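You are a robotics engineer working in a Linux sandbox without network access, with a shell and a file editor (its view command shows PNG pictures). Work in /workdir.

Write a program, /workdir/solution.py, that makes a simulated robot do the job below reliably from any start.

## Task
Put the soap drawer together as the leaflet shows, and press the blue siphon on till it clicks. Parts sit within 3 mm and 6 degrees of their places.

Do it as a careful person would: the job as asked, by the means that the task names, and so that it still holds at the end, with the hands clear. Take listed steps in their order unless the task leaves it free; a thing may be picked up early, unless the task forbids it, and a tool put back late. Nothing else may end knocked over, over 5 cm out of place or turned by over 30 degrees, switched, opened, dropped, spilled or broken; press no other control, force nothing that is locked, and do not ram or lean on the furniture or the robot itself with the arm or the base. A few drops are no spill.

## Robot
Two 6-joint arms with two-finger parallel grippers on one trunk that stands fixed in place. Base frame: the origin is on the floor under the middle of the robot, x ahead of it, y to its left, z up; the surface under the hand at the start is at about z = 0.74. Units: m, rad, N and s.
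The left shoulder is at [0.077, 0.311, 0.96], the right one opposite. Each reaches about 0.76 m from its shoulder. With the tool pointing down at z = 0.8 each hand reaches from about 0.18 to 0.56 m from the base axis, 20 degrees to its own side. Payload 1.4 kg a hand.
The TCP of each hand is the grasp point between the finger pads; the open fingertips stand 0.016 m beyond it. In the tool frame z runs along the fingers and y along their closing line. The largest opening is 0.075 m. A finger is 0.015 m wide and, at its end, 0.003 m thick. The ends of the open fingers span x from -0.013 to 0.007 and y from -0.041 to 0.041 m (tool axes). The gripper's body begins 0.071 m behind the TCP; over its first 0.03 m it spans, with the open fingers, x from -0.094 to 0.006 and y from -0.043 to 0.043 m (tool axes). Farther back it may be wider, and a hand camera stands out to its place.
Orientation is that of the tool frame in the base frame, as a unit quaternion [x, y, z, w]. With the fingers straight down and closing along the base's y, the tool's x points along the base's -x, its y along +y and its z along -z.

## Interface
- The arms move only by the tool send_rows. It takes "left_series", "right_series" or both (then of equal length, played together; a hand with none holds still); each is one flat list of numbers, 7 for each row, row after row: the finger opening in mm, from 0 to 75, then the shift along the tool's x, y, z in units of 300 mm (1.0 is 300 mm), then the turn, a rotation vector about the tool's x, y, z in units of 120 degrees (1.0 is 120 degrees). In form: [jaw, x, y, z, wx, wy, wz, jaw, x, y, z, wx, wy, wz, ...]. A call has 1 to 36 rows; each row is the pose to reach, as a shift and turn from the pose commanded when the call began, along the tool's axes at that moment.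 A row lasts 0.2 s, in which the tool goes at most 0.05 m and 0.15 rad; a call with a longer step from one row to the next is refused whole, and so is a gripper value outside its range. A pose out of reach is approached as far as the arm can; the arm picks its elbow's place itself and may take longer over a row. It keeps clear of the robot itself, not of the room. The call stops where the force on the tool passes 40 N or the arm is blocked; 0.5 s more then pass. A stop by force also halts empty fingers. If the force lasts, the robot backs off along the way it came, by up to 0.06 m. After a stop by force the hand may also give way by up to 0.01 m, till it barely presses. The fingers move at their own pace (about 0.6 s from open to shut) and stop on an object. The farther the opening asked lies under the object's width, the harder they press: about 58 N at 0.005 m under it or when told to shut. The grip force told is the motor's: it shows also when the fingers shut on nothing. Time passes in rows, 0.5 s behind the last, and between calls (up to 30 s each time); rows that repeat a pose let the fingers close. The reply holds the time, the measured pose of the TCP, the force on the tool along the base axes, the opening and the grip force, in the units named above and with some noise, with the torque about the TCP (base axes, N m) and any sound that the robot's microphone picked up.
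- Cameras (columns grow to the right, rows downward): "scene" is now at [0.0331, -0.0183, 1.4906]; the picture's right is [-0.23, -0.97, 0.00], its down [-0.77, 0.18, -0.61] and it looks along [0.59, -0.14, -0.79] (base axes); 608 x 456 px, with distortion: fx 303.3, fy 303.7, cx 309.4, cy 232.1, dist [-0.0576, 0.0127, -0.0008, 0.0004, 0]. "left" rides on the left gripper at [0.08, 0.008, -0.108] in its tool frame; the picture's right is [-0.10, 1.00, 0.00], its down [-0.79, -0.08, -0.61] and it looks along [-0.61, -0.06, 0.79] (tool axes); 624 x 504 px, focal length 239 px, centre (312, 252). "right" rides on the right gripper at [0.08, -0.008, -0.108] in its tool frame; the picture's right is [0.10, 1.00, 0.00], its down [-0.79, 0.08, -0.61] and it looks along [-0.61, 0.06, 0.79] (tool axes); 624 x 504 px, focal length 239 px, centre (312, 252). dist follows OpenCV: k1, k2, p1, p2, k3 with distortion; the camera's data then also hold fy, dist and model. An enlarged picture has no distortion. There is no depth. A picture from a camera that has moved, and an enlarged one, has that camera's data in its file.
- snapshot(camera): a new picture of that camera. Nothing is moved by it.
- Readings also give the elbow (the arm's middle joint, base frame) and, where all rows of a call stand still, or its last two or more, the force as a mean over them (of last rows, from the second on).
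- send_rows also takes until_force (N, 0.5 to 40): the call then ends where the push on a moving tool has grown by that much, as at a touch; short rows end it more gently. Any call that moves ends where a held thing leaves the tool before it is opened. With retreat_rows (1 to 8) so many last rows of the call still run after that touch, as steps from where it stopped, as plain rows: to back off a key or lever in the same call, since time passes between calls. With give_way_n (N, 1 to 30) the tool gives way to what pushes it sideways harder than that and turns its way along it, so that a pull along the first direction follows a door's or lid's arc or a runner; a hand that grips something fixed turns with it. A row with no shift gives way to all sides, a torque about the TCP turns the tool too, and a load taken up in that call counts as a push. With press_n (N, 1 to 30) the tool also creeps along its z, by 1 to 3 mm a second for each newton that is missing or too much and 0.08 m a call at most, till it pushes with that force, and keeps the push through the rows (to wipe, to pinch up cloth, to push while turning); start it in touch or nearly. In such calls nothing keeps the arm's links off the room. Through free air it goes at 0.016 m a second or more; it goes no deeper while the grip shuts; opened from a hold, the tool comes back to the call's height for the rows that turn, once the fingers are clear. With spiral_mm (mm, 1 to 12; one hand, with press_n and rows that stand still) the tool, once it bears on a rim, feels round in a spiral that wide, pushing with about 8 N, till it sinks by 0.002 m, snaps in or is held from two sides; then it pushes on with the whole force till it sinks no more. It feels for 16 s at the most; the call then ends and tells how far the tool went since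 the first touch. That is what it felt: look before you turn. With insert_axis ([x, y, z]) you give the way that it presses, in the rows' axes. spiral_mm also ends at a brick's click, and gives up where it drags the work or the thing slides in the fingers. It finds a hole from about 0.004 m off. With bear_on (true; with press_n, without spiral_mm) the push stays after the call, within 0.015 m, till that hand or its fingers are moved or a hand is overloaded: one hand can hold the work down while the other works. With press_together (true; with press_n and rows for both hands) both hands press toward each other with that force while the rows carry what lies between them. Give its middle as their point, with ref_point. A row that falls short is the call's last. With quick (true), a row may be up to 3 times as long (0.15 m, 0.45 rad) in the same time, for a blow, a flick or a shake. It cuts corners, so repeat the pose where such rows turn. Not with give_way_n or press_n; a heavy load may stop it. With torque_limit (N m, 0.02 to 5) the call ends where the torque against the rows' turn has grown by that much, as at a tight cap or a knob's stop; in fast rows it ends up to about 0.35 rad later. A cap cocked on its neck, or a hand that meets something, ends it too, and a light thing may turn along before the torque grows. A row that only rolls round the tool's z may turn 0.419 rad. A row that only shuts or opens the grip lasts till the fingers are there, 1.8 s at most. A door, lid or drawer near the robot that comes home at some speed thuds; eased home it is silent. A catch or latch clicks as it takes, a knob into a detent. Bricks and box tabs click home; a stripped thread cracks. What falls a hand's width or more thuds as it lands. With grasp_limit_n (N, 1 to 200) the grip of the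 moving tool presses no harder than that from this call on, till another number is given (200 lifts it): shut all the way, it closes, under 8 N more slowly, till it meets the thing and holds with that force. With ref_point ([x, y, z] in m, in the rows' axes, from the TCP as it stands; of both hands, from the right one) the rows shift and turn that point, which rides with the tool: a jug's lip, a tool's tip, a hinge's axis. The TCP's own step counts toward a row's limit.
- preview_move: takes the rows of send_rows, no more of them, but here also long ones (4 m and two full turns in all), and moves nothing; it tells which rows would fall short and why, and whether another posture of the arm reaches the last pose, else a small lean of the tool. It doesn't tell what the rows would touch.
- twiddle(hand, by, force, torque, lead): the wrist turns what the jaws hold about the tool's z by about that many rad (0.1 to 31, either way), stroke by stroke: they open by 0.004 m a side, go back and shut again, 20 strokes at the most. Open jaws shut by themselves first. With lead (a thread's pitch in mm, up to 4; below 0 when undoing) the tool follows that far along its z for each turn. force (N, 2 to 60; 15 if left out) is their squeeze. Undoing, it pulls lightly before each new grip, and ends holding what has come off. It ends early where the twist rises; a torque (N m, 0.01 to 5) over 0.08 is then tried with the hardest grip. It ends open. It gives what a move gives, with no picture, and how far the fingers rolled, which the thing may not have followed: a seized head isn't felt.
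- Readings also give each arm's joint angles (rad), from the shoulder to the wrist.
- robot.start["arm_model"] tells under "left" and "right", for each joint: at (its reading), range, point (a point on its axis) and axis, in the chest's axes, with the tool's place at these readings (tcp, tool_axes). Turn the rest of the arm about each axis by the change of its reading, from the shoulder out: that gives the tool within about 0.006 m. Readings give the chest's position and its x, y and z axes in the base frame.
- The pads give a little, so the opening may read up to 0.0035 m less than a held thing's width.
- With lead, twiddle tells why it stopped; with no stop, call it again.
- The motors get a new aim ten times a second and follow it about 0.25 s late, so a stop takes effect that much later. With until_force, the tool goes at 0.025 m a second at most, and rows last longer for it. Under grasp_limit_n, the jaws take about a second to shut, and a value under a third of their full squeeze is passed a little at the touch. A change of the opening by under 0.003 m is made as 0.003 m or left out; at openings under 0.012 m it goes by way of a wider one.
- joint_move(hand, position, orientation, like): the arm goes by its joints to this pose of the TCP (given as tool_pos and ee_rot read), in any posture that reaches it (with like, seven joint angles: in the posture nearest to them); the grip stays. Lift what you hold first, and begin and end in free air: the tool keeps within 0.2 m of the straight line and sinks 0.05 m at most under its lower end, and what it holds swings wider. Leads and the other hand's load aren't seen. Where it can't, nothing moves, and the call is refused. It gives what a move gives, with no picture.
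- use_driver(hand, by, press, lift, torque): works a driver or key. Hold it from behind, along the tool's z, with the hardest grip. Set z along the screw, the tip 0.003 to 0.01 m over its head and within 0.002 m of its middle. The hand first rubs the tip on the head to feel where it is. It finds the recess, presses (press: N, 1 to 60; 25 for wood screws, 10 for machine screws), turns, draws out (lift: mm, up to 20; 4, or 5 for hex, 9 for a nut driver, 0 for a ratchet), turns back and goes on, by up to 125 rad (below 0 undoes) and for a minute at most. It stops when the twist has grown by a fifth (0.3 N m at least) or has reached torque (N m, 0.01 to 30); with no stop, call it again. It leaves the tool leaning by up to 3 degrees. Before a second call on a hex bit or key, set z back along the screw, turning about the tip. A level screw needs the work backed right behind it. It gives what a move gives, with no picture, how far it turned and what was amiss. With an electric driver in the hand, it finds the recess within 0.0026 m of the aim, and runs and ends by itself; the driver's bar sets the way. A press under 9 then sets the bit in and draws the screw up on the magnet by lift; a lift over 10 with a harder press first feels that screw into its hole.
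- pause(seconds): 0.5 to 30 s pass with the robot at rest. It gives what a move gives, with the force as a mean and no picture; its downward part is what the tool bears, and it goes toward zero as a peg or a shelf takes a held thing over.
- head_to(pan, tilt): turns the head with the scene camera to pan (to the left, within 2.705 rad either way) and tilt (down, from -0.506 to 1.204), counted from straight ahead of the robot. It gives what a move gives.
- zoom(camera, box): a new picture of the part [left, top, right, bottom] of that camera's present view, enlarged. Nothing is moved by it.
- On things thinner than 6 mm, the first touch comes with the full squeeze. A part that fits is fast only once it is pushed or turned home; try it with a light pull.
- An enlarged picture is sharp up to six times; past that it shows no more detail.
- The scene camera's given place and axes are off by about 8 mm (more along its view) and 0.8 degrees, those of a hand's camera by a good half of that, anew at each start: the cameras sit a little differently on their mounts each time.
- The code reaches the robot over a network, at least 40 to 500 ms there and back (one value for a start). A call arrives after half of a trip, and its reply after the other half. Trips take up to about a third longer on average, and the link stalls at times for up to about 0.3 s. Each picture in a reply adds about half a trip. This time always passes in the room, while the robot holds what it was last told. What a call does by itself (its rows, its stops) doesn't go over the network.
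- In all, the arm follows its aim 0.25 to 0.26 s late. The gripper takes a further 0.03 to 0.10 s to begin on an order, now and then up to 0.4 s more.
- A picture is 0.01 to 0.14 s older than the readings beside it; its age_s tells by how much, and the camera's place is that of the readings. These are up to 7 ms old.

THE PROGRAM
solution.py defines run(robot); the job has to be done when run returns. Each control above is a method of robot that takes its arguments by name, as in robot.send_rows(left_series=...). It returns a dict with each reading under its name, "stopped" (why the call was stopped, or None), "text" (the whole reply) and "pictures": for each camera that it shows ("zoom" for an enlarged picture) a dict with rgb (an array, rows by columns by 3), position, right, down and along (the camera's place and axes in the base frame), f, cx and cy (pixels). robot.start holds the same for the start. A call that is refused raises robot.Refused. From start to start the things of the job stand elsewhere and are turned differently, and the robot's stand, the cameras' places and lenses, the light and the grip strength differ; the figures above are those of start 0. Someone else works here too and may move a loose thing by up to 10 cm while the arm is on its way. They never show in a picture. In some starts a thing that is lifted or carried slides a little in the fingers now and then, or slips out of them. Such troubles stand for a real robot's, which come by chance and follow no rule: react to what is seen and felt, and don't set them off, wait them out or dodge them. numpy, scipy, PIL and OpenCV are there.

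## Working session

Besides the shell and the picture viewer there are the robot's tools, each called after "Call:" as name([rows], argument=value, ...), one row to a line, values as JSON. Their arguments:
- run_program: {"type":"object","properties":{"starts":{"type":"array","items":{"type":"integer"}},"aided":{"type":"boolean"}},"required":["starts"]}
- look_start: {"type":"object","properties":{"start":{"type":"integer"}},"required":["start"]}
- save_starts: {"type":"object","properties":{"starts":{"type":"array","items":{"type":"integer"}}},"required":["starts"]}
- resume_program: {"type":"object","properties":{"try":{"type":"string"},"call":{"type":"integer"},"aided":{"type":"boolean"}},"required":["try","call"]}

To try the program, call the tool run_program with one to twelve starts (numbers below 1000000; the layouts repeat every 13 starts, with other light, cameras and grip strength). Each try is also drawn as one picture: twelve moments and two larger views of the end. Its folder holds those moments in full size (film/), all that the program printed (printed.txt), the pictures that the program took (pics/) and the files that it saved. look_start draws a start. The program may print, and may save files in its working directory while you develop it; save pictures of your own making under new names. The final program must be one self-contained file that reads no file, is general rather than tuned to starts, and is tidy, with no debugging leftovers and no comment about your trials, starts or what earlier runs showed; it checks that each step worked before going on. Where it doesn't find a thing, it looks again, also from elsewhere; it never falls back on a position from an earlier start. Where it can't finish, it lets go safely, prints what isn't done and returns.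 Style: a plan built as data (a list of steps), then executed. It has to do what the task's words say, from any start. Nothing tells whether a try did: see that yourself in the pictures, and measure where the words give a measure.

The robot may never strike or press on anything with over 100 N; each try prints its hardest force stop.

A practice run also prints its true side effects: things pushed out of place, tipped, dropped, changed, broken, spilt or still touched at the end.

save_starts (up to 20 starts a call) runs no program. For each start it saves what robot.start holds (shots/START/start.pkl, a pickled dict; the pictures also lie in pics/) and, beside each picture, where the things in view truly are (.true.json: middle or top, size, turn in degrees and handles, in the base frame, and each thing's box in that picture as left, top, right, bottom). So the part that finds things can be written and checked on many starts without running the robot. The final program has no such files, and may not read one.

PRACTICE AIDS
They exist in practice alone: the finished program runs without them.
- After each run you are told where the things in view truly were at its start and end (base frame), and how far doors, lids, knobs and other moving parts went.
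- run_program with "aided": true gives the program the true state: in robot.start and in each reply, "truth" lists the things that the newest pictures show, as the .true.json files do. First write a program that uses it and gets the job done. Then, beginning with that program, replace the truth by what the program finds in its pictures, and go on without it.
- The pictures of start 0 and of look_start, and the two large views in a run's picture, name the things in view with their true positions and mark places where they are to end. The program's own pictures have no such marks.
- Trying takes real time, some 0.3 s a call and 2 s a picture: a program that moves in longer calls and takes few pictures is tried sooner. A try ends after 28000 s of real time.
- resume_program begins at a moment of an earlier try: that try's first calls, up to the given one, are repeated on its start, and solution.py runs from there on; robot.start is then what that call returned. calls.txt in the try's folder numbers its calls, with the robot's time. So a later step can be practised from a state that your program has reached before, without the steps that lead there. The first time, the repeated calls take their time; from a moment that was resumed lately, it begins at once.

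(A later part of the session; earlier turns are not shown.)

```bash
cd /workdir; cat dev/p6_bench.py
```

```text
# ---------------------------------------------------------------- keeping track of the bench

ON_TABLE = spread([0.002, 0.002, 1e-6], [1e-4, 1e-4, 1])
IN_SLOT = spread([0.001, 0.002, 0.0005], [0.5, 1.5, 1])
IN_HAND = spread([0.001, 0.0004, 0.001], [0.5, 1, 0.5])
LOOKOUTS = ((0.58, 0.15), (0.38, 0.2), (0.45, -0.1), (0.55, 0.38), (0.3, 0.4), (0.68, 0.0), (0.3, 0.0))
SEEN, ENOUGH_POINTS = 0.42, 20


class Bench:
    """What is known of the things on the table, and the looking and moving about that keeps it true."""

    def __init__(self, robot):
        self.arms = [Arm(robot, "left"), Arm(robot, "right")]
        self.things = make_things()
        self.tray = self.things["tray"]
        self.mount = Frame("robot's mount", Shape([(box((0, 155), (-430, 430), (780, 900)), BLACK)]), np.eye(4))
        self.leaflet, self.leaflet_foot = None, np.zeros((0, 3))

    @property
    def known(self):
        return [thing for thing in self.things.values() if thing.known]

    @property
    def bodies(self):
        return self.known + [arm.tool for arm in self.arms]

    def other(self, arm):
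        return self.arms[1 - self.arms.index(arm)]

    def riders(self, frame):
        return [thing for thing in self.things.values() if thing.parent is frame]

    def obstacles(self, without=None):
        things = [thing for thing in self.known if not thing.rides_on(without)]
        return things + [self.mount] + ([self.leaflet] if self.leaflet else [])

    # ------------------------------------------------------------ looking

    def looseness(self, thing):
        if thing.parent is None:
            return ON_TABLE
        return IN_SLOT if isinstance(thing.parent, Thing) else IN_HAND

    def refit(self, views, free, reaches=(10, 4), things=None):
        """Fits things (all, if none are named) and the free frames to the views."""
        sights = [(view, thing) for view in views for thing in things or self.known
                  if view.inside(view.pixels(place(thing.T, thing.shape.dots))).any()]
        return fit(sights, self.bodies, free, reaches, 96) if sights else {}

    def lock_on(self, arm):
        """Finds the hand's true pose, after a long move, from the resting things that its camera shows."""
        view, guess = arm.snapshot(), arm.tool.local
        resting = [thing for thing in self.known if thing.parent is not arm.tool]
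        doubt = spread(0.006, 1.2) if len(arm.sightings) > 2 else spread(0.012, 2.5)
        marks = self.refit([view], {arm.tool: doubt}, (30, 12, 5), resting)
        if not any(agreement > SEEN and count > ENOUGH_POINTS for agreement, count in marks.values()):
            arm.tool.local = guess
        return view

    def look(self, arm, points, watcher=None):
        """Fits everything around some points from close up. Returns the things that are not where they should be."""
        views, free = [], {arm.tool: spread(0.0008, 0.25)}
        if not arm.located:
            views, free = [self.lock_on(arm)], {arm.tool: spread(0.003, 0.7)}
        views.append(arm.close_up(points) or arm.snapshot())
        for thing in self.riders(arm.tool):
            self.follow_slide(thing, views[-1])
        if watcher:
            views += filter(None, [watcher.close_up(points)])
            free[watcher.tool] = spread(0.001, 0.15)
        self.marks = self.refit(views, free | {thing: self.looseness(thing) for thing in self.known})
        self.views = views
        lost = self.contradicted(self.marks)
        if len(lost) < sum(count > ENOUGH_POINTS for _, count in self.marks.values()):
            arm.learn()
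        return lost

    def follow_slide(self, thing, view):
        """Finds a held thing again if it has slid in the fingers."""
        def trial(start, looseness, reaches):
            thing.local = start
            return self.refit([view], {thing: looseness}, reaches, [thing]).get(thing, (0, 0))[0], thing.local

        before = thing.local
        tries = [trial(before, IN_HAND, (10, 4))]
        if tries[0][0] < 0.6:
            for slide, twist in itertools.product((0, 0.006), (-0.2, 0, 0.2)):
                start = shift(z=slide) @ spin(y=twist) @ before
                tries.append(trial(start, IN_HAND * [4, 1, 4, 1, 5, 1], (30, 10, 4)))
        best = max(tries, key=lambda t: t[0])
        thing.local = best[1] if best[0] > tries[0][0] + 0.15 else before

    @staticmethod
    def contradicted(marks):
        return [thing for thing, (agreement, count) in marks.items()
                if agreement < (0.6 * SEEN if thing.hue in (None, "grey") else SEEN) and count > ENOUGH_POINTS]

    def forget(self, things):
        for thing in things:
            if thing.parent not in things and (thing.hue or self.riders(thing)):
                thing.parent, thing.local, thing.evidence = None, None, 0.0

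    def search(self, thing, views, free=None):
        """Looks for a thing, with what rides on it, all over the views. Returns whether it was found."""
        riders, free = self.riders(thing), free or {}
        guesses = [T for view in views for _, T in guess_poses(view, thing, riders, self.known)]
        if thing.flip is not None:
            guesses += [T @ thing.flip for T in guesses]
        before, tries = [frame.local for frame in free], []
        for T in guesses:
            thing.local = T
            marks = self.refit(views, free | {thing: 2.5 * ON_TABLE}, (14, 5), [thing] + riders).values()
            whole = max(view.inside(view.pixels(place(thing.T, thing.shape.dots))).mean() for view in views)
            score = sum(a * n for a, n in marks) / (sum(n for _, n in marks) + ENOUGH_POINTS)
            tries.append((score * (whole > 0.9), thing.local, [frame.local for frame in free]))
            for frame, local in zip(free, before):
                frame.local = local
        score, thing.local, poses = max(tries, key=lambda t: t[0], default=(0, None, before))
        if score < SEEN:
            thing.local = None
            return False
        for frame, local in zip(free, poses):
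            frame.local = local
        return True

    def tell_ends(self, thing, views):
        """Decides between a thing's pose and the flipped one that has the same outline."""
        results = []
        for T in (thing.local, thing.local @ thing.flip):
            thing.local = T
            marks = self.refit(views, {thing: ON_TABLE}, (10, 4), [thing])
            results.append((thing.local, marks.get(thing, (0, 0))[0]))
        thing.local = results[0][0]
        if thing.mark:
            thing.evidence += sum(mark_evidence(view, thing, self.bodies) for view in views)
        else:
            thing.evidence += np.clip(10 * (results[0][1] - results[1][1]), -1, 1)
        if thing.evidence < 0:
            thing.local, thing.evidence = results[1][0], -thing.evidence

    def note_leaflet(self, view):
        """Takes what is pale and far back on the table for the leaflet, which leans away from the robot."""
        spots = box(np.arange(0.6, 0.86, 0.005), np.arange(-0.42, 0.42, 0.005), [TABLE])
        pale = cv2.morphologyEx(hue_masks(view)["white"].astype(np.uint8), cv2.MORPH_OPEN, np.ones((9, 9)))
        for thing in self.known:
            outline = cv2.convexHull(view.pixels(thing.corners).astype(np.int32))
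            cv2.polylines(cv2.fillConvexPoly(pale, outline, 0), [outline], True, 0, 14)
        seen = cv2.remap(pale, view.pixels(spots)[None].astype(np.float32), None, cv2.INTER_NEAREST)[0]
        self.leaflet_foot = np.vstack([self.leaflet_foot, spots[seen > 0]])
        if len(self.leaflet_foot) > 100:
            solid = np.vstack([self.leaflet_foot, self.leaflet_foot + [0.07, 0, 0.27]]) / MM
            self.leaflet = Frame("leaflet", Shape([(solid, WHITE)]), np.eye(4))

    def survey(self, needed):
        """Looks over the table with both hands, from one place after another, till all things are found."""
        for x, y in LOOKOUTS:
            for arm in self.arms:
                self.gaze(arm, (x, -y * arm.mirror[1, 1], TABLE))
            views = self.take_in_table()
            for thing in self.things.values():
                if views and not thing.known and thing.parent is None:
                    self.search(thing, views)
            doubtful = [thing for thing in self.known if thing.flip is not None and thing.evidence < 0.4]
            for thing in doubtful:
                close = [arm.close_up(thing.corners) for arm in self.arms if arm.located]
                self.tell_ends(thing, [view for view in close if view])
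            free = {arm.tool: spread(0.002, 0.4) for arm in self.arms}
            self.refit(views, free | {thing: self.looseness(thing) for thing in self.known})
            if all(thing.known and (thing.flip is None or thing.evidence >= 0.4) for thing in self.things.values()):
                if self.leaflet is None:
                    for view in views:
                        self.note_leaflet(view)
                return
        for thing in needed:
            if not thing.known:
                raise Trouble(f"the {thing.name} is nowhere to be seen")

    def take_in_table(self):
        """Wide views from those hands whose true pose could be found. Forgets things that have gone."""
        views = []
        for arm in self.arms:
            view, first = arm.panorama(), not arm.sightings
            if first and not self.first_sight(arm, view):
                continue
            if not first and not arm.located:
                self.lock_on(arm)
            self.refit([view], {arm.tool: spread(0.003, 0.7)})
            arm.learn()
            views.append(view)
            if first and self.other(arm).sightings:
                self.anchor()
        self.forget(self.contradicted(self.refit(views, {thing: self.looseness(thing) for thing in self.known})))
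        return views

    def first_sight(self, arm, view):
        """Finds a hand's pose from the tray, which the first hand to see it puts on the map."""
        known, self.tray.local = self.tray.local, None
        found = self.search(self.tray, [view], {arm.tool: spread(0.01, 2.5)})
        if known is not None:
            if found:
                seen = max((self.tray.local, self.tray.local @ HALF_TURN), key=lambda T: T[:3, 0] @ known[:3, 0])
                arm.tool.local = known @ inv(seen) @ arm.tool.local
            self.tray.local = known
        return found

    def anchor(self):
        """Shifts and turns the whole map so that both hands lie where their readings put them."""
        seen = np.array([arm.sightings[-1][1][:2, 3] for arm in self.arms])
        read = np.array([arm.pose_at(arm.sightings[-1][0], np.zeros(9))[:2, 3] for arm in self.arms])
        angle = np.angle(complex(*(read[0] - read[1])) / complex(*(seen[0] - seen[1])))
        change = shift(*read.mean(0)) @ spin(z=angle) @ shift(*-seen.mean(0))
        for frame in self.bodies:
            if frame.parent is None:
                frame.local = change @ frame.local
        for arm in self.arms:
            arm.sightings = [(q, change @ T) for q, T in arm.sightings]
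            arm.calibrate()

    # ------------------------------------------------------------ moving about

    def is_clear(self, shape, T, obstacles, margin=0.0):
        if place(T, shape.corners)[:, 2].min() < TABLE + margin:
            return False
        return not any(shape.touches(inv(thing.T) @ T, thing.shape, margin) for thing in obstacles)

    def arms_apart(self, arm, q, other_q, room):
        return norm(arm.bones(q)[:, None] - self.other(arm).bones(other_q), axis=2).min() > room

    def travel(self, arm, goal, jaw=None):
        """Swings an arm to a pose by the lowest way that is clear for the hand and what it holds."""
        def raised(q, height):
            above = arm.solve(lifted(arm.pose_at(q), height))
            return above if ((above > LOWEST + 0.02) & (above < HIGHEST - 0.02)).all() else q - np.eye(6)[1] * 2.2 * height

        start, end = arm.angles, arm.solve(goal)
        if abs(end - start).max() < 0.05 and jaw is None:
            return
        obstacles, there = self.obstacles(arm.tool), self.other(arm).angles
        loads = [(hand_shape(round(max(arm.opening, jaw or 0))), np.eye(4))]
        loads += [(thing.shape, thing.local) for thing in self.riders(arm.tool)]
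        margin = 0.016 if len(arm.sightings) > 2 else 0.03
        for first, second in sorted(itertools.product((0, 0.03, 0.06, 0.1, 0.16), repeat=2), key=sum):
            corners = [start, raised(start, first), raised(end, second), end]
            path = np.vstack([np.linspace(a, b, int(abs(b - a).max() / 0.05) + 2)[1:]
                              for a, b in zip(corners, corners[1:]) if abs(b - a).max() > 1e-3] + [end])
            for q in path:
                T = arm.pose_at(q)
                room = min(margin, 0.4 * min(norm(T[:3, 3] - P[:3, 3]) for P in (arm.tool.T, goal)) - 0.004)
                if not (all(self.is_clear(shape, T @ local, obstacles, room) for shape, local in loads)
                        and self.arms_apart(arm, q, there, 0.11)):
                    break
            else:
                return arm.swing(path[::-2][::-1], jaw)
        raise Trouble(f"no clear way for the {arm.side} arm")

    def gaze(self, arm, target, avoid=()):
        """Aims a hand's camera at a point from high on its own side, clear of some postures of the other arm."""
        for (x, y), z in itertools.product(((0.22, 0.33), (0.18, 0.42), (0.12, 0.5)), np.arange(1.2, 0.97, -0.02)):
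            eye = np.array([x, -y * arm.mirror[1, 1], z])
            ahead = unit(target - eye)
            across = unit(np.cross(UP, ahead))
            T = pose(np.c_[np.cross(across, ahead), across, ahead], eye) @ spin(y=0.2) @ shift(-0.08, 0, 0.108)
            if arm.strain(T) < np.inf and all(self.arms_apart(arm, arm.solve(T), q, 0.2) for q in avoid):
                return self.travel(arm, T, None if arm.jaw == 75 else 75)
        raise Trouble(f"no place for the {arm.side} hand to watch from")
```

```bash
cd /workdir; cat dev/p7_plan.py; cat dev/t13.py
```

```text
# ---------------------------------------------------------------- finding ways

RISE = 0.06
HOP_COST, DRAG_COST, STUCK_COST = 2.5, 3.0, 7.0

# One pick and place; goal is the thing's pose at its end.
Hop = namedtuple("Hop", "arm thing grip goal")

# seat: the part's pose in the tray. gates: heights above it at which the part has to thread in.
Step = namedtuple("Step", "part seat gates most_lean click")


def hand_costs(arm, tools, most_lean=65):
    """How awkward tool poses are to come down to and to leave; infinite where that cannot be done."""
    lean = np.arccos(np.clip(-tools[..., 2, 2], -1, 1)) / (most_lean * DEG)
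    cost = np.where(lean < 1.001, 1.5 * lean ** 2, np.inf)
    able = np.isfinite(cost)
    cost[able] += (arm.strain(tools[able]) + arm.strain(lifted(tools[able], RISE))) / 2
    return cost


def turned_grip(grip, T):
    return grip._replace(take=T @ grip.take, hold=T @ grip.hold)


def footprint_room(points, trays):
    """For each tray pose, how far points stay from the tray's outline with its front on."""
    local = place(inv(trays), points)
    body = np.maximum(abs(local[..., 0]) - 0.12, abs(local[..., 1]) - 0.06)
    front = np.maximum(abs(local[..., 0] + 0.131) - 0.012, abs(local[..., 1]) - 0.072)
    return body.min(-1), np.minimum(body, front).min(-1)


class Router:
    """The cheapest chain of picks and places, by either arm, that takes one thing somewhere.

    cost[place, arm, turn, grip] is that of the hand at a place: 0 is where the thing is, the others
    are free spots on the table, and the last may be its seat.
    """

    def __init__(self, bench, thing, step=None, spots=True):
        self.bench, self.thing = bench, thing
        self.holds = thing.alike[:, None] @ np.array([grip.hold for grip in thing.grips])
        self.places = np.array([thing.T] + (self.free_spots() if spots else []))
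        self.cost = self.costs(self.places)
        self.cost[1:] += self.spot_costs[:, None, None, None] if spots else 0
        takes = thing.T @ thing.alike[:, None] @ np.array([grip.take for grip in thing.grips])
        self.cost[0] = [hand_costs(arm, takes) + [grip.cost for grip in thing.grips] for arm in bench.arms]
        if step:
            seat = bench.tray.T @ step.seat
            self.places = np.concatenate([self.places, [seat]])
            self.cost = np.concatenate([self.cost, 2 * self.costs(seat[None], step.most_lean)])
        self.spots = slice(1, len(self.places) - bool(step))
        self.checked = np.zeros(self.cost.shape, bool)

    def free_spots(self):
        if self.thing.name in ("gauge", "divider"):
            self.spot_costs = np.zeros(0)
            return []
        points = np.vstack([place(body.T, body.shape.dots) for body in self.bench.obstacles(self.thing)])
        points = points[points[:, 2] < TABLE + 0.1, :2]
        spots, costs = [], []
        for x, y in itertools.product(np.arange(0.28, 0.56, 0.045), np.arange(-0.36, 0.4, 0.045)):
            room = norm(points - [x, y], axis=1).min() - self.thing.shape.radius
            if room > 0.02 and footprint_room(np.array([[x, y, 0]]), self.bench.tray.T)[0] > 0:
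                far = norm(self.thing.middle[:2] - [x, y]) + norm(self.bench.tray.middle[:2] - [x, y])
                for rest in self.thing.rests:
                    round_ = len(self.thing.alike) > 2 and rest[2, 2] > 0.9
                    centred = shift(*-place(rest, self.thing.shape.middle)[:2]) @ rest
                    for yaw in np.arange(0, 1 if round_ else 360, 30) * DEG:
                        spots.append(shift(x, y) @ spin(z=yaw) @ centred)
                        costs.append(far / 2 + 8 * max(0, 0.07 - room))
        self.spot_costs = np.array(costs)
        return spots

    def costs(self, places, most_lean=65):
        tools = places[:, None, None] @ self.holds
        hull = hand_shape(34).corners
        hull = hull[ConvexHull(hull).vertices].astype(np.float32)
        least = (tools[..., ::2, :3].astype(np.float32).reshape(-1, 3) @ hull.T).min(1).reshape(tools.shape[:3] + (2,))
        above = (least + tools[..., ::2, 3] > [self.bench.mount.shape.high[0], TABLE - 0.001]).all(-1)
        cost = np.full((2,) + above.shape, np.inf)
        for k, arm in enumerate(self.bench.arms):
            cost[k][above] = hand_costs(arm, tools[above], most_lean)
        return cost.swapaxes(0, 1)

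    def grip(self, turn_index, grip_index):
        return turned_grip(self.thing.grips[grip_index], self.thing.alike[turn_index])

    def fits(self, at, grip, obstacles, taking=False):
        """Whether the open hand can come down to a grip without touching anything."""
        tool, hand = at @ (grip.take if taking else grip.hold), hand_shape(round(grip.opening))
        itself, swung = Frame("", self.thing.shape, at), tool @ inv(grip.hold)
        if not np.allclose(swung, at) and not self.bench.is_clear(self.thing.shape, lifted(swung, 0.01), obstacles, 0.008):
            return False
        return all(self.bench.is_clear(hand, lifted(tool, height), obstacles + [itself]) for height in (0, 0.02, RISE))

    def confirm(self, spot, arm_index, grip_index):
        """Checks the cheapest turn of a grip at a place for collisions. Returns whether it stands."""
        index = spot, arm_index, self.cost[spot, arm_index, :, grip_index].argmin(), grip_index
        if not self.checked[index]:
            self.checked[index] = True
            grip, obstacles = self.grip(*index[2:]), self.bench.obstacles(self.thing)
            if not self.fits(self.places[spot], grip, obstacles, spot == 0):
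                self.cost[spot, :, index[2], grip_index] = np.inf
                return False
        return True

    def holding(self):
        """The cost of coming to hold the thing, for each arm and grip, and the regrips that it takes."""
        least = self.cost.min(2).reshape(len(self.cost), -1)
        held, trail = least[0], []
        at_spots = least[self.spots]
        penalty = np.tile([grip.cost for grip in self.thing.grips], 2)
        for _ in range(2 if len(at_spots) else 0):
            before = (held + at_spots).argmin(1)
            again = (held + at_spots).min(1)[:, None] + HOP_COST + at_spots + penalty
            via = again.argmin(0)
            trail.append((again.min(0) < held, via + 1, before[via]))
            held = np.minimum(held, again.min(0))
        return held, trail, least

    def route(self, goals):
        """The cost and the hops to the best of some places; infinite and none if there is no way."""
        goals = np.arange(len(self.places))[goals]
        while len(goals):
            held, trail, least = self.holding()
            total = held + least[goals]
            row, key = np.unravel_index(total.argmin(), total.shape)
            if np.isinf(total.min()):
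                break
            legs, end = [], goals[row]
            for regripped, via, before in reversed(trail):
                if regripped[key]:
                    legs.insert(0, (via[key], end, key))
                    end, key = via[key], before[key]
            legs.insert(0, (0, end, key))
            legs = [(start, end, *divmod(key, len(self.thing.grips))) for start, end, key in legs]
            if all([self.confirm(spot, a, g) for start, end, a, g in legs for spot in (start, end)]):
                return total.min(), [self.hop(*leg) for leg in legs]
        return np.inf, []

    def hop(self, start, end, a, g):
        first, last = (self.cost[spot, a, :, g].argmin() for spot in (start, end))
        goal = self.places[end] @ self.thing.alike[last] @ inv(self.thing.alike[first])
        return Hop(self.bench.arms[a], self.thing, self.grip(first, g), goal)

    def seat_costs(self, step, trays, seated):
        """For each tray pose, about what it would cost to seat the thing; seated: (thing, seat) by then."""
        while not all([self.confirm(0, a, g) for a, g in np.argwhere(np.isfinite(self.cost[0].min(1)))]):
            pass
        cost = 2 * self.costs(trays @ step.seat, step.most_lean)
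        tray = self.bench.tray
        around = [tray] + [Frame("", thing.shape, tray.T @ seat) for thing, seat in seated]
        for turn_index, g in np.argwhere(np.isfinite(cost.min((0, 1)))):
            if not self.fits(tray.T @ step.seat, self.grip(turn_index, g), around):
                cost[:, :, turn_index, g] = np.inf
        return (self.holding()[0] + cost.min(2).reshape(len(trays), -1)).min(1)


def plan_tray(bench, steps, done, must_move):
    """Where the tray had best stand for these steps: None if here, else (hop, way, things that lie in the way)."""
    tray = bench.tray
    trays = np.array([tray.T] + [shift(x, y, TABLE) @ spin(z=yaw * DEG) for x in np.arange(0.3, 0.56, 0.035)
                                 for y in np.arange(-0.12, 0.22, 0.04) for yaw in range(0, 360, 15)])
    trays = trays[np.r_[True, place(trays[1:], box((-0.145, 0.12), (-0.07, 0.07), [0]))[..., 0].min(1) > 0.24]]
    cost, seated = np.zeros(len(trays)), [(bench.things[step.part], step.seat) for step in done]
    for step in steps:
        thing = bench.things[step.part]
        if thing.known:
            seating = Router(bench, thing).seat_costs(step, trays, seated)
            cost += seating if step is steps[0] else np.minimum(seating, min(seating.min(), 20) + STUCK_COST)
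        seated.append((thing, step.seat))
    mover = Router(bench, tray, spots=False)
    holding = mover.cost[0, :, 0] + mover.costs(trays)[:, :, 0]
    ways = np.array([gap(tray.T, T) for T in trays])
    cost[1:] += (DRAG_COST + holding.min((1, 2)) / 2 + 8 * norm(ways[:, :3], axis=1) + abs(ways[:, 5]))[1:]

    around = [(body, place(body.T, body.shape.dots)) for body in bench.obstacles(tray)]
    around = [(body, points[points[:, 2] < TABLE + 0.09][::3]) for body, points in around]
    least, best = np.inf if must_move else cost[0], None
    for k in 1 + np.argsort(cost[1:]):
        if cost[k] >= least:
            break
        for corner in (trays[k], nudged(tray.T, ways[k] * [1, 1, 1, 0, 0, 0])):
            way = np.array([tray.T] + between(tray.T, corner, 0.015, 0.08) + between(corner, trays[k], 0.015, 0.08))
            in_way = []
            for body, points in around:
                passing, staying = footprint_room(points, way)
                if passing.min() < min(0.015, passing[0] - 0.001) or staying[-1] < 0.025:
                    in_way.append(body)
            if any(body.name not in ("cover", "siphon", "front") for body in in_way):
                continue
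            total = cost[k] + sum(1.0 if body.name == "siphon" else HOP_COST + 1 for body in in_way)
            obstacles = [body for body in bench.obstacles(tray) if body not in in_way]
            for a, g in zip(*np.unravel_index(np.argsort(holding[k], None), holding[k].shape)):
                if total >= least or np.isinf(holding[k, a, g]):
                    break
                arm, grip = bench.arms[a], tray.grips[g]
                if (np.isfinite(arm.strain(way @ grip.hold)).all() and mover.fits(tray.T, grip, bench.riders(tray))
                        and all(bench.is_clear(hand_shape(round(grip.opening)), T @ grip.hold, obstacles) for T in way)):
                    least, best = total, (Hop(arm, tray, grip, trays[k]), way, in_way)
    return best


def plan_clearing(bench, thing, way, step):
    """Hops that take a thing off the tray's way, if possible to where it is handy for its own step."""
    router = Router(bench, thing)
    outline = thing.shape.corners[ConvexHull(thing.shape.corners).vertices][::2]
    aside = [k for k in range(1, len(router.places)) if footprint_room(place(router.places[k], outline), way)[1].min() > 0.04]
    seat = router.costs((way[-1] @ step.seat)[None], step.most_lean).min(2)
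    onward = (router.cost.min(2) + seat).min((1, 2))
    router.cost[1:] += np.minimum(onward, 2 * HOP_COST)[1:, None, None, None]
    return router.route(aside)[1]
# offline planning on true layouts
from tools import *
g=load('p1_geometry.py','p2_models.py','p3_vision.py','p4_things.py','p5_arm.py','p6_bench.py','p7_plan.py'); globals().update(g)
from t3 import truth_pose
STEPS=[Step('gauge',shift(.05,.02925,.003),(.052,),50,False),Step('divider',shift(0,-.02925,.003),(.052,),50,False),Step('siphon',shift(-.04,-.02925,.004),(.032,),22,True),Step('cover',shift(-.061,-.02925,.0455),(.027,.0095),45,False),Step('front',shift(-.1354,0,0),(.05,),45,False)]
class R: start=pickle.load(open('../shots/0/start.pkl','rb'))
def desc(h):
    T=h.thing.T@h.grip.take; U=h.goal@h.grip.hold; l=lambda T:int(np.arccos(min(1,-T[2,2]))/DEG)
    return f"{h.thing.name[:2]}/{h.arm.side[0]}({l(T)}>{l(U)})"+('S' if h.grip.cost>2.4 else '')+('' if h.thing.name in('gauge','divider') else f"@{h.goal[0,3]:.2f},{h.goal[1,3]:.2f}")
def simulate(B):
    out=[]
    def do(h): out.append(desc(h)); h.thing.parent=None; h.thing.local=h.goal
    for i,st in enumerate(STEPS):
        th=B.things[st.part]
        for it in range(8):
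            c,hops=Router(B,th,st).route([-1])
            P=plan_tray(B,STEPS[i:],STEPS[:i],not hops) if (i==0 or c>12) else None
            if P:
                hop,way,inw=P
                if inw:
                    hs=plan_clearing(B,inw[0],way,[s for s in STEPS if s.part==inw[0].name][0])
                    if not hs: return out+['NOCLEAR '+inw[0].name]
                    out.append('clear:')
                    for h in hs: do(h)
                else: out.append('%.0fcm %.0fdeg'%(norm(gap(B.tray.T,hop.goal)[:3])*100,gap(B.tray.T,hop.goal)[5]/DEG)); do(hop)
                continue
            if not hops: return out+['STUCK '+st.part]
            for h in hops: do(h)
            th.attach(B.tray); out.append('[%.1f]'%c); break
        else: return out+['LOOP']
    return out
if __name__=='__main__':
  for s in range(26,39):
    D=pickle.load(open(f'../runs/{13 if s<38 else 12:03d}_start{s}/data.pkl','rb')); B=Bench(R); t=time.time()
    for n,th in B.things.items():
        T=truth_pose(n,D['truth'])
        if n in('gauge','divider'): th.local=inv(B.things['block'].T)@T
        else: th.local=T
    B.leaflet=Frame('leaflet',Shape([(np.vstack([box((790,860),(-300,300),[740]),box((860,930),(-300,300),[1000])]),WHITE)]),np.eye(4))
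    o=simulate(B); print(s%13,'%.0fs'%(time.time()-t),' '.join(o),flush=True)
```

```bash
cd /workdir; cat dev/tools.py dev/t3.py | head -150; cat dev/t12.py; cat mont.py; ls runs | tail -5; ls runs/013_start26
```

```text
import pickle,sys,time,glob
import numpy as np,cv2
sys.path.insert(0,'/workdir')
from mont import mont
np.set_printoptions(precision=4,suppress=True,linewidth=200)
def load(*parts):
    g={}
    exec(''.join(open('/workdir/dev/'+p).read() for p in parts),g); return g
def campose(p):
    from scipy.spatial.transform import Rotation
    T=np.eye(4);T[:3,:3]=Rotation.from_matrix(np.c_[p['right'],p['down'],p['along']]).as_matrix();T[:3,3]=p['position'];return T
def overlay(g,view,sel,bodies,scale=1,gamma=.8):
    im=cv2.resize(np.clip((view.rgb/255.)**gamma*255,0,255).astype(np.uint8),None,fx=scale,fy=scale,interpolation=cv2.INTER_CUBIC)
    for b in sel:
        p=g['Probe'](view,b,bodies,5,count=1200)
        for u,a in zip(p.pixels,p.agreement()):
            cv2.circle(im,tuple(int(round(x)) for x in ((u+.5)*scale-.5)*8),6,(0,255,0) if a>.4 else (255,0,0),-1,cv2.LINE_AA,3)
    return im
def ortho(g,views,org,ax,ay,xr,yr,res,occl,q=50,front=None):
    """views: list of (View, body Frame, [bodies]); plane in body mm"""
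    xs=np.arange(xr[0],xr[1],res)+res/2; ys=np.arange(yr[1],yr[0],-res)-res/2
    P=(np.array(org)+xs[None,:,None]*np.array(ax)+ys[:,None,None]*np.array(ay))*1e-3
    st=[]
    for v,b,bodies in views:
        eye=v.camera.T[:3,3]; e=g['place'](np.linalg.inv(b.T),eye); d=g['unit'](e-P.mean((0,1)))
        if front is not None and d@front<.3: continue
        W=g['place'](b.T,P); px=v.pixels(W); im=v.read(px)
        sub=W[::6,::6].reshape(-1,3); dep,_,_=g['render'](v,v.pixels(sub),bodies)
        vis=(dep>np.linalg.norm(sub-eye,axis=1)-occl).reshape(W[::6,::6].shape[:2]).astype(np.uint8)
        vis=cv2.resize(vis,P.shape[1::-1],interpolation=cv2.INTER_NEAREST)>0
        im[~(vis&v.inside(px,1))]=np.nan; st.append(im/np.percentile(v.rgb,97)*220)
    import warnings; warnings.simplefilter('ignore')
    im=np.nan_to_num(np.nanmean(st,0)); 
    lo,hi=np.percentile(im[im>0],[.5,99.8]); im=np.clip((im-lo)/(hi-lo)*255,0,255).astype(np.uint8).copy()
    for x in range(int(np.ceil(xr[0])),int(xr[1])+1):
        u=int((x-xr[0])/res); cv2.line(im,(u,0),(u,14 if x%5==0 else 6),(255,255,0),1)
        if x%5==0: im[::6,min(u,im.shape[1]-1)]=(255,0,0)
        if x%10==0: cv2.putText(im,str(x),(u+2,26),0,.45,(0,255,255),1)
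    for y in range(int(np.ceil(yr[0])),int(yr[1])+1):
        u=int((yr[1]-y)/res); cv2.line(im,(0,u),(14 if y%5==0 else 6,u),(255,255,0),1)
        if y%5==0: im[min(u,im.shape[0]-1),::6]=(255,0,0)
        if y%10==0: cv2.putText(im,str(y),(15,u-2),0,.45,(0,255,255),1)
    return im
from tools import *
g=load('p1_geometry.py','p2_models.py','p3_vision.py'); globals().update(g)
FLAT=spread([.004,.004,.0001],[.05,.05,2])
SH=dict(tray=tray_shape(),gauge=plate_shape(GREEN),divider=plate_shape(GREY),cover=cover_shape(),front=front_shape(),siphon=siphon_shape(),block=block_shape())
def truth_pose(n,T):
    t=T[dict(tray='soap drawer tray',gauge='liquid gauge',divider='drawer divider',cover='softener cover',front='drawer front',siphon='siphon',block='liquid gauge')[n]]
    c=np.array(t['centre']);R=spin(z=t['yaw']*DEG)
    if n=='block': c=(c+T['drawer divider']['centre'])/2-R[:3,0]*.0013; c[2]=.753
    if n=='siphon': R=R@spin(y=np.pi/2)
    if n in('gauge','divider'): R=R@spin(y=2*DEG)
    return shift(*c)@R@shift(*-SH[n].middle)
ZN={'soap drawer tray':['tray'],'slotted block':['block','gauge','divider'],'softener cover':['cover'],'drawer front':['front'],'siphon':['siphon']}
def setup():
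  V=[]
  for st in(0,3,6,9):
    D=pickle.load(open(f'/workdir/runs/006_start{st}/data.pkl','rb'))
    B={n:Frame(n,SH[n],truth_pose(n,D['truth'])) for n in SH}; al=list(B.values())
    sc=Frame('scene',None,campose(D['scene'])); S=[(View(D['zoom'][k],sc),B[n]) for k in ZN for n in ZN[k]]
    fit([(View(D['scene'],sc),b) for b in al],al,{sc:spread(.008,.8)},(12,5))
    r=fit(S,al,{sc:spread(.008,.8),**{b:spread([.0005,.0005,.0001],[.1,.1,.5]) for b in al}},(12,5,4))
    print(st,{b.name:round(float(x[0]),2) for b,x in r.items()})
    for v,b in S: V.append(dict(st=st,v=v,b=b,al=al,free=None))
    for w in D['views']:
        tool=Frame('tool',hand_shape(75,4),w['read'].copy()); cam=Frame('cam',None,inv(w['read'])@campose(w['pic']),tool)
        v0=View(w['pic'],cam);r=fit([(v0,b) for b in al],al+[tool],{tool:spread(.008,3)},(30,12,5),96)
        v=View(w['zoom'],cam);bs=[B[n] for n in ZN[w['name']]]
        r2=fit([(v,b) for b in bs]+[(v0,b) for b in al],al+[tool],{tool:spread(.003,1)},(12,5,4))
        for b in bs: V.append(dict(st=st,v=v,v0=v0,b=b,al=al+[tool],free=tool,w=w,sc=r2[b][0]))
  return V
if __name__=='__main__':
    V=setup()
    ims=[]
    for n,ks in(('front',(1,2,5,7,10,14)),('cover',(1,4)),('gauge',(1,6)),('siphon',(2,8))):
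        L=[x for x in V if x['b'].name==n]; print(n,np.round([x.get('sc',0) for x in L],1))
        for k in ks: x=L[k]; ims.append(overlay(g,x['v'],x['al'][:7],x['al'],gamma=.6 if n=='front' else .9))
    mont(ims,'/tmp/a.png',4,.8)
# offline survey on recorded panoramas
from tools import *
g=load('p1_geometry.py','p2_models.py','p3_vision.py','p4_things.py','p5_arm.py','p6_bench.py'); globals().update(g)
from t3 import truth_pose
class Fake:
    def __init__(s,D,st):
        s.D=D; s.start=pickle.load(open(f'../shots/{st}/start.pkl','rb')); s.k={'left':0,'right':1}; s.cur={}
    def snapshot(s,camera): return {'pictures':{camera:s.cur[camera]['pic']}}
    def zoom(s,camera,box):
        v=s.cur[camera]
        if box[1]==0 and box[3]==252 and box[2]-box[0]==312: return {'pictures':{'zoom':v['tiles'][int(box[0]>0)]}}
        im=np.zeros((1008,1248,3),np.uint8); im[:]=cv2.resize(v['pic']['rgb'],None,fx=2,fy=2); im[:504]=np.hstack([t['rgb'] for t in v['tiles']])
        k=624/(box[2]-box[0]); M=np.array([[k/2,0,-box[0]*k+k/4-.5],[0,k/2,-box[1]*k+k/4-.5]])
        return {'pictures':{'zoom':dict(rgb=cv2.warpAffine(im,M,(624,504),flags=cv2.INTER_CUBIC),f=239.05*k,cx=(312-box[0])*k,cy=(252-box[1])*k)}}
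def gaze(self,arm,tg,avoid=()):
    R=arm.robot; 
    if R.k[arm.side]>5: raise Trouble('out')
    v=R.cur[arm.side]=R.D['views'][R.k[arm.side]]; R.k[arm.side]+=2
    arm.reply={arm.side+'_ee_rot':Rotation.from_matrix(v['read'][:3,:3]).as_quat(),arm.side+'_tool_pos':v['read'][:3,3]}
    arm.residual=np.zeros(6); arm.located=False; arm.tool.local=arm.pose_at(arm.angles)
Bench.gaze=gaze
ims=[]
for s in range(26,39):
    D=pickle.load(open(f'../runs/{13 if s<38 else 12:03d}_start{s}/data.pkl','rb')); R=Fake(D,s); B=Bench(R); t=time.time()
    try: B.survey([])
    except Trouble as e: print('TROUBLE',e)
    A=truth_pose('tray',D['truth'])@inv(B.tray.T); w=gap(np.eye(4),A); out=f"{s} n={R.k['left']//2} t={time.time()-t:.0f} w={w[:2]/MM//1}{w[5]/DEG:.0f} "
    for n,th in B.things.items():
        if n=='block': continue
        if not th.known: out+=f' {n}:NONE'; continue
        T=truth_pose(n,D['truth']); e=norm(place(A,th.middle)-place(T,th.shape.middle))/MM; ax=2 if n=='siphon' else 0
        out+=f" {n[:2]}:{e:.0f},{np.arccos(np.clip((A@th.T)[:3,ax]@T[:3,ax],-1,1))/DEG:.0f},{th.evidence:.1f}"
    print(out, B.leaflet and B.leaflet.shape.low[:2].round(2))
import sys
from PIL import Image
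def mont(files,out,cols=2,scale=1.0):
    ims=[Image.open(f).convert('RGB') if isinstance(f,str) else Image.fromarray(f) for f in files]
    ims=[i.resize((int(i.width*scale),int(i.height*scale)),Image.LANCZOS) for i in ims]
    w=max(i.width for i in ims);h=max(i.height for i in ims)
    rows=(len(ims)+cols-1)//cols
    M=Image.new('RGB',(w*cols,h*rows))
    for k,i in enumerate(ims): M.paste(i,((k%cols)*w,(k//cols)*h))
    M.save(out)
if __name__=='__main__':
    mont(sys.argv[4:],sys.argv[1],int(sys.argv[2]),float(sys.argv[3]))
013_start33
013_start34
013_start35
013_start36
013_start37
calls.txt
data.pkl
film
film.png
pics
printed.txt
solution.py
```

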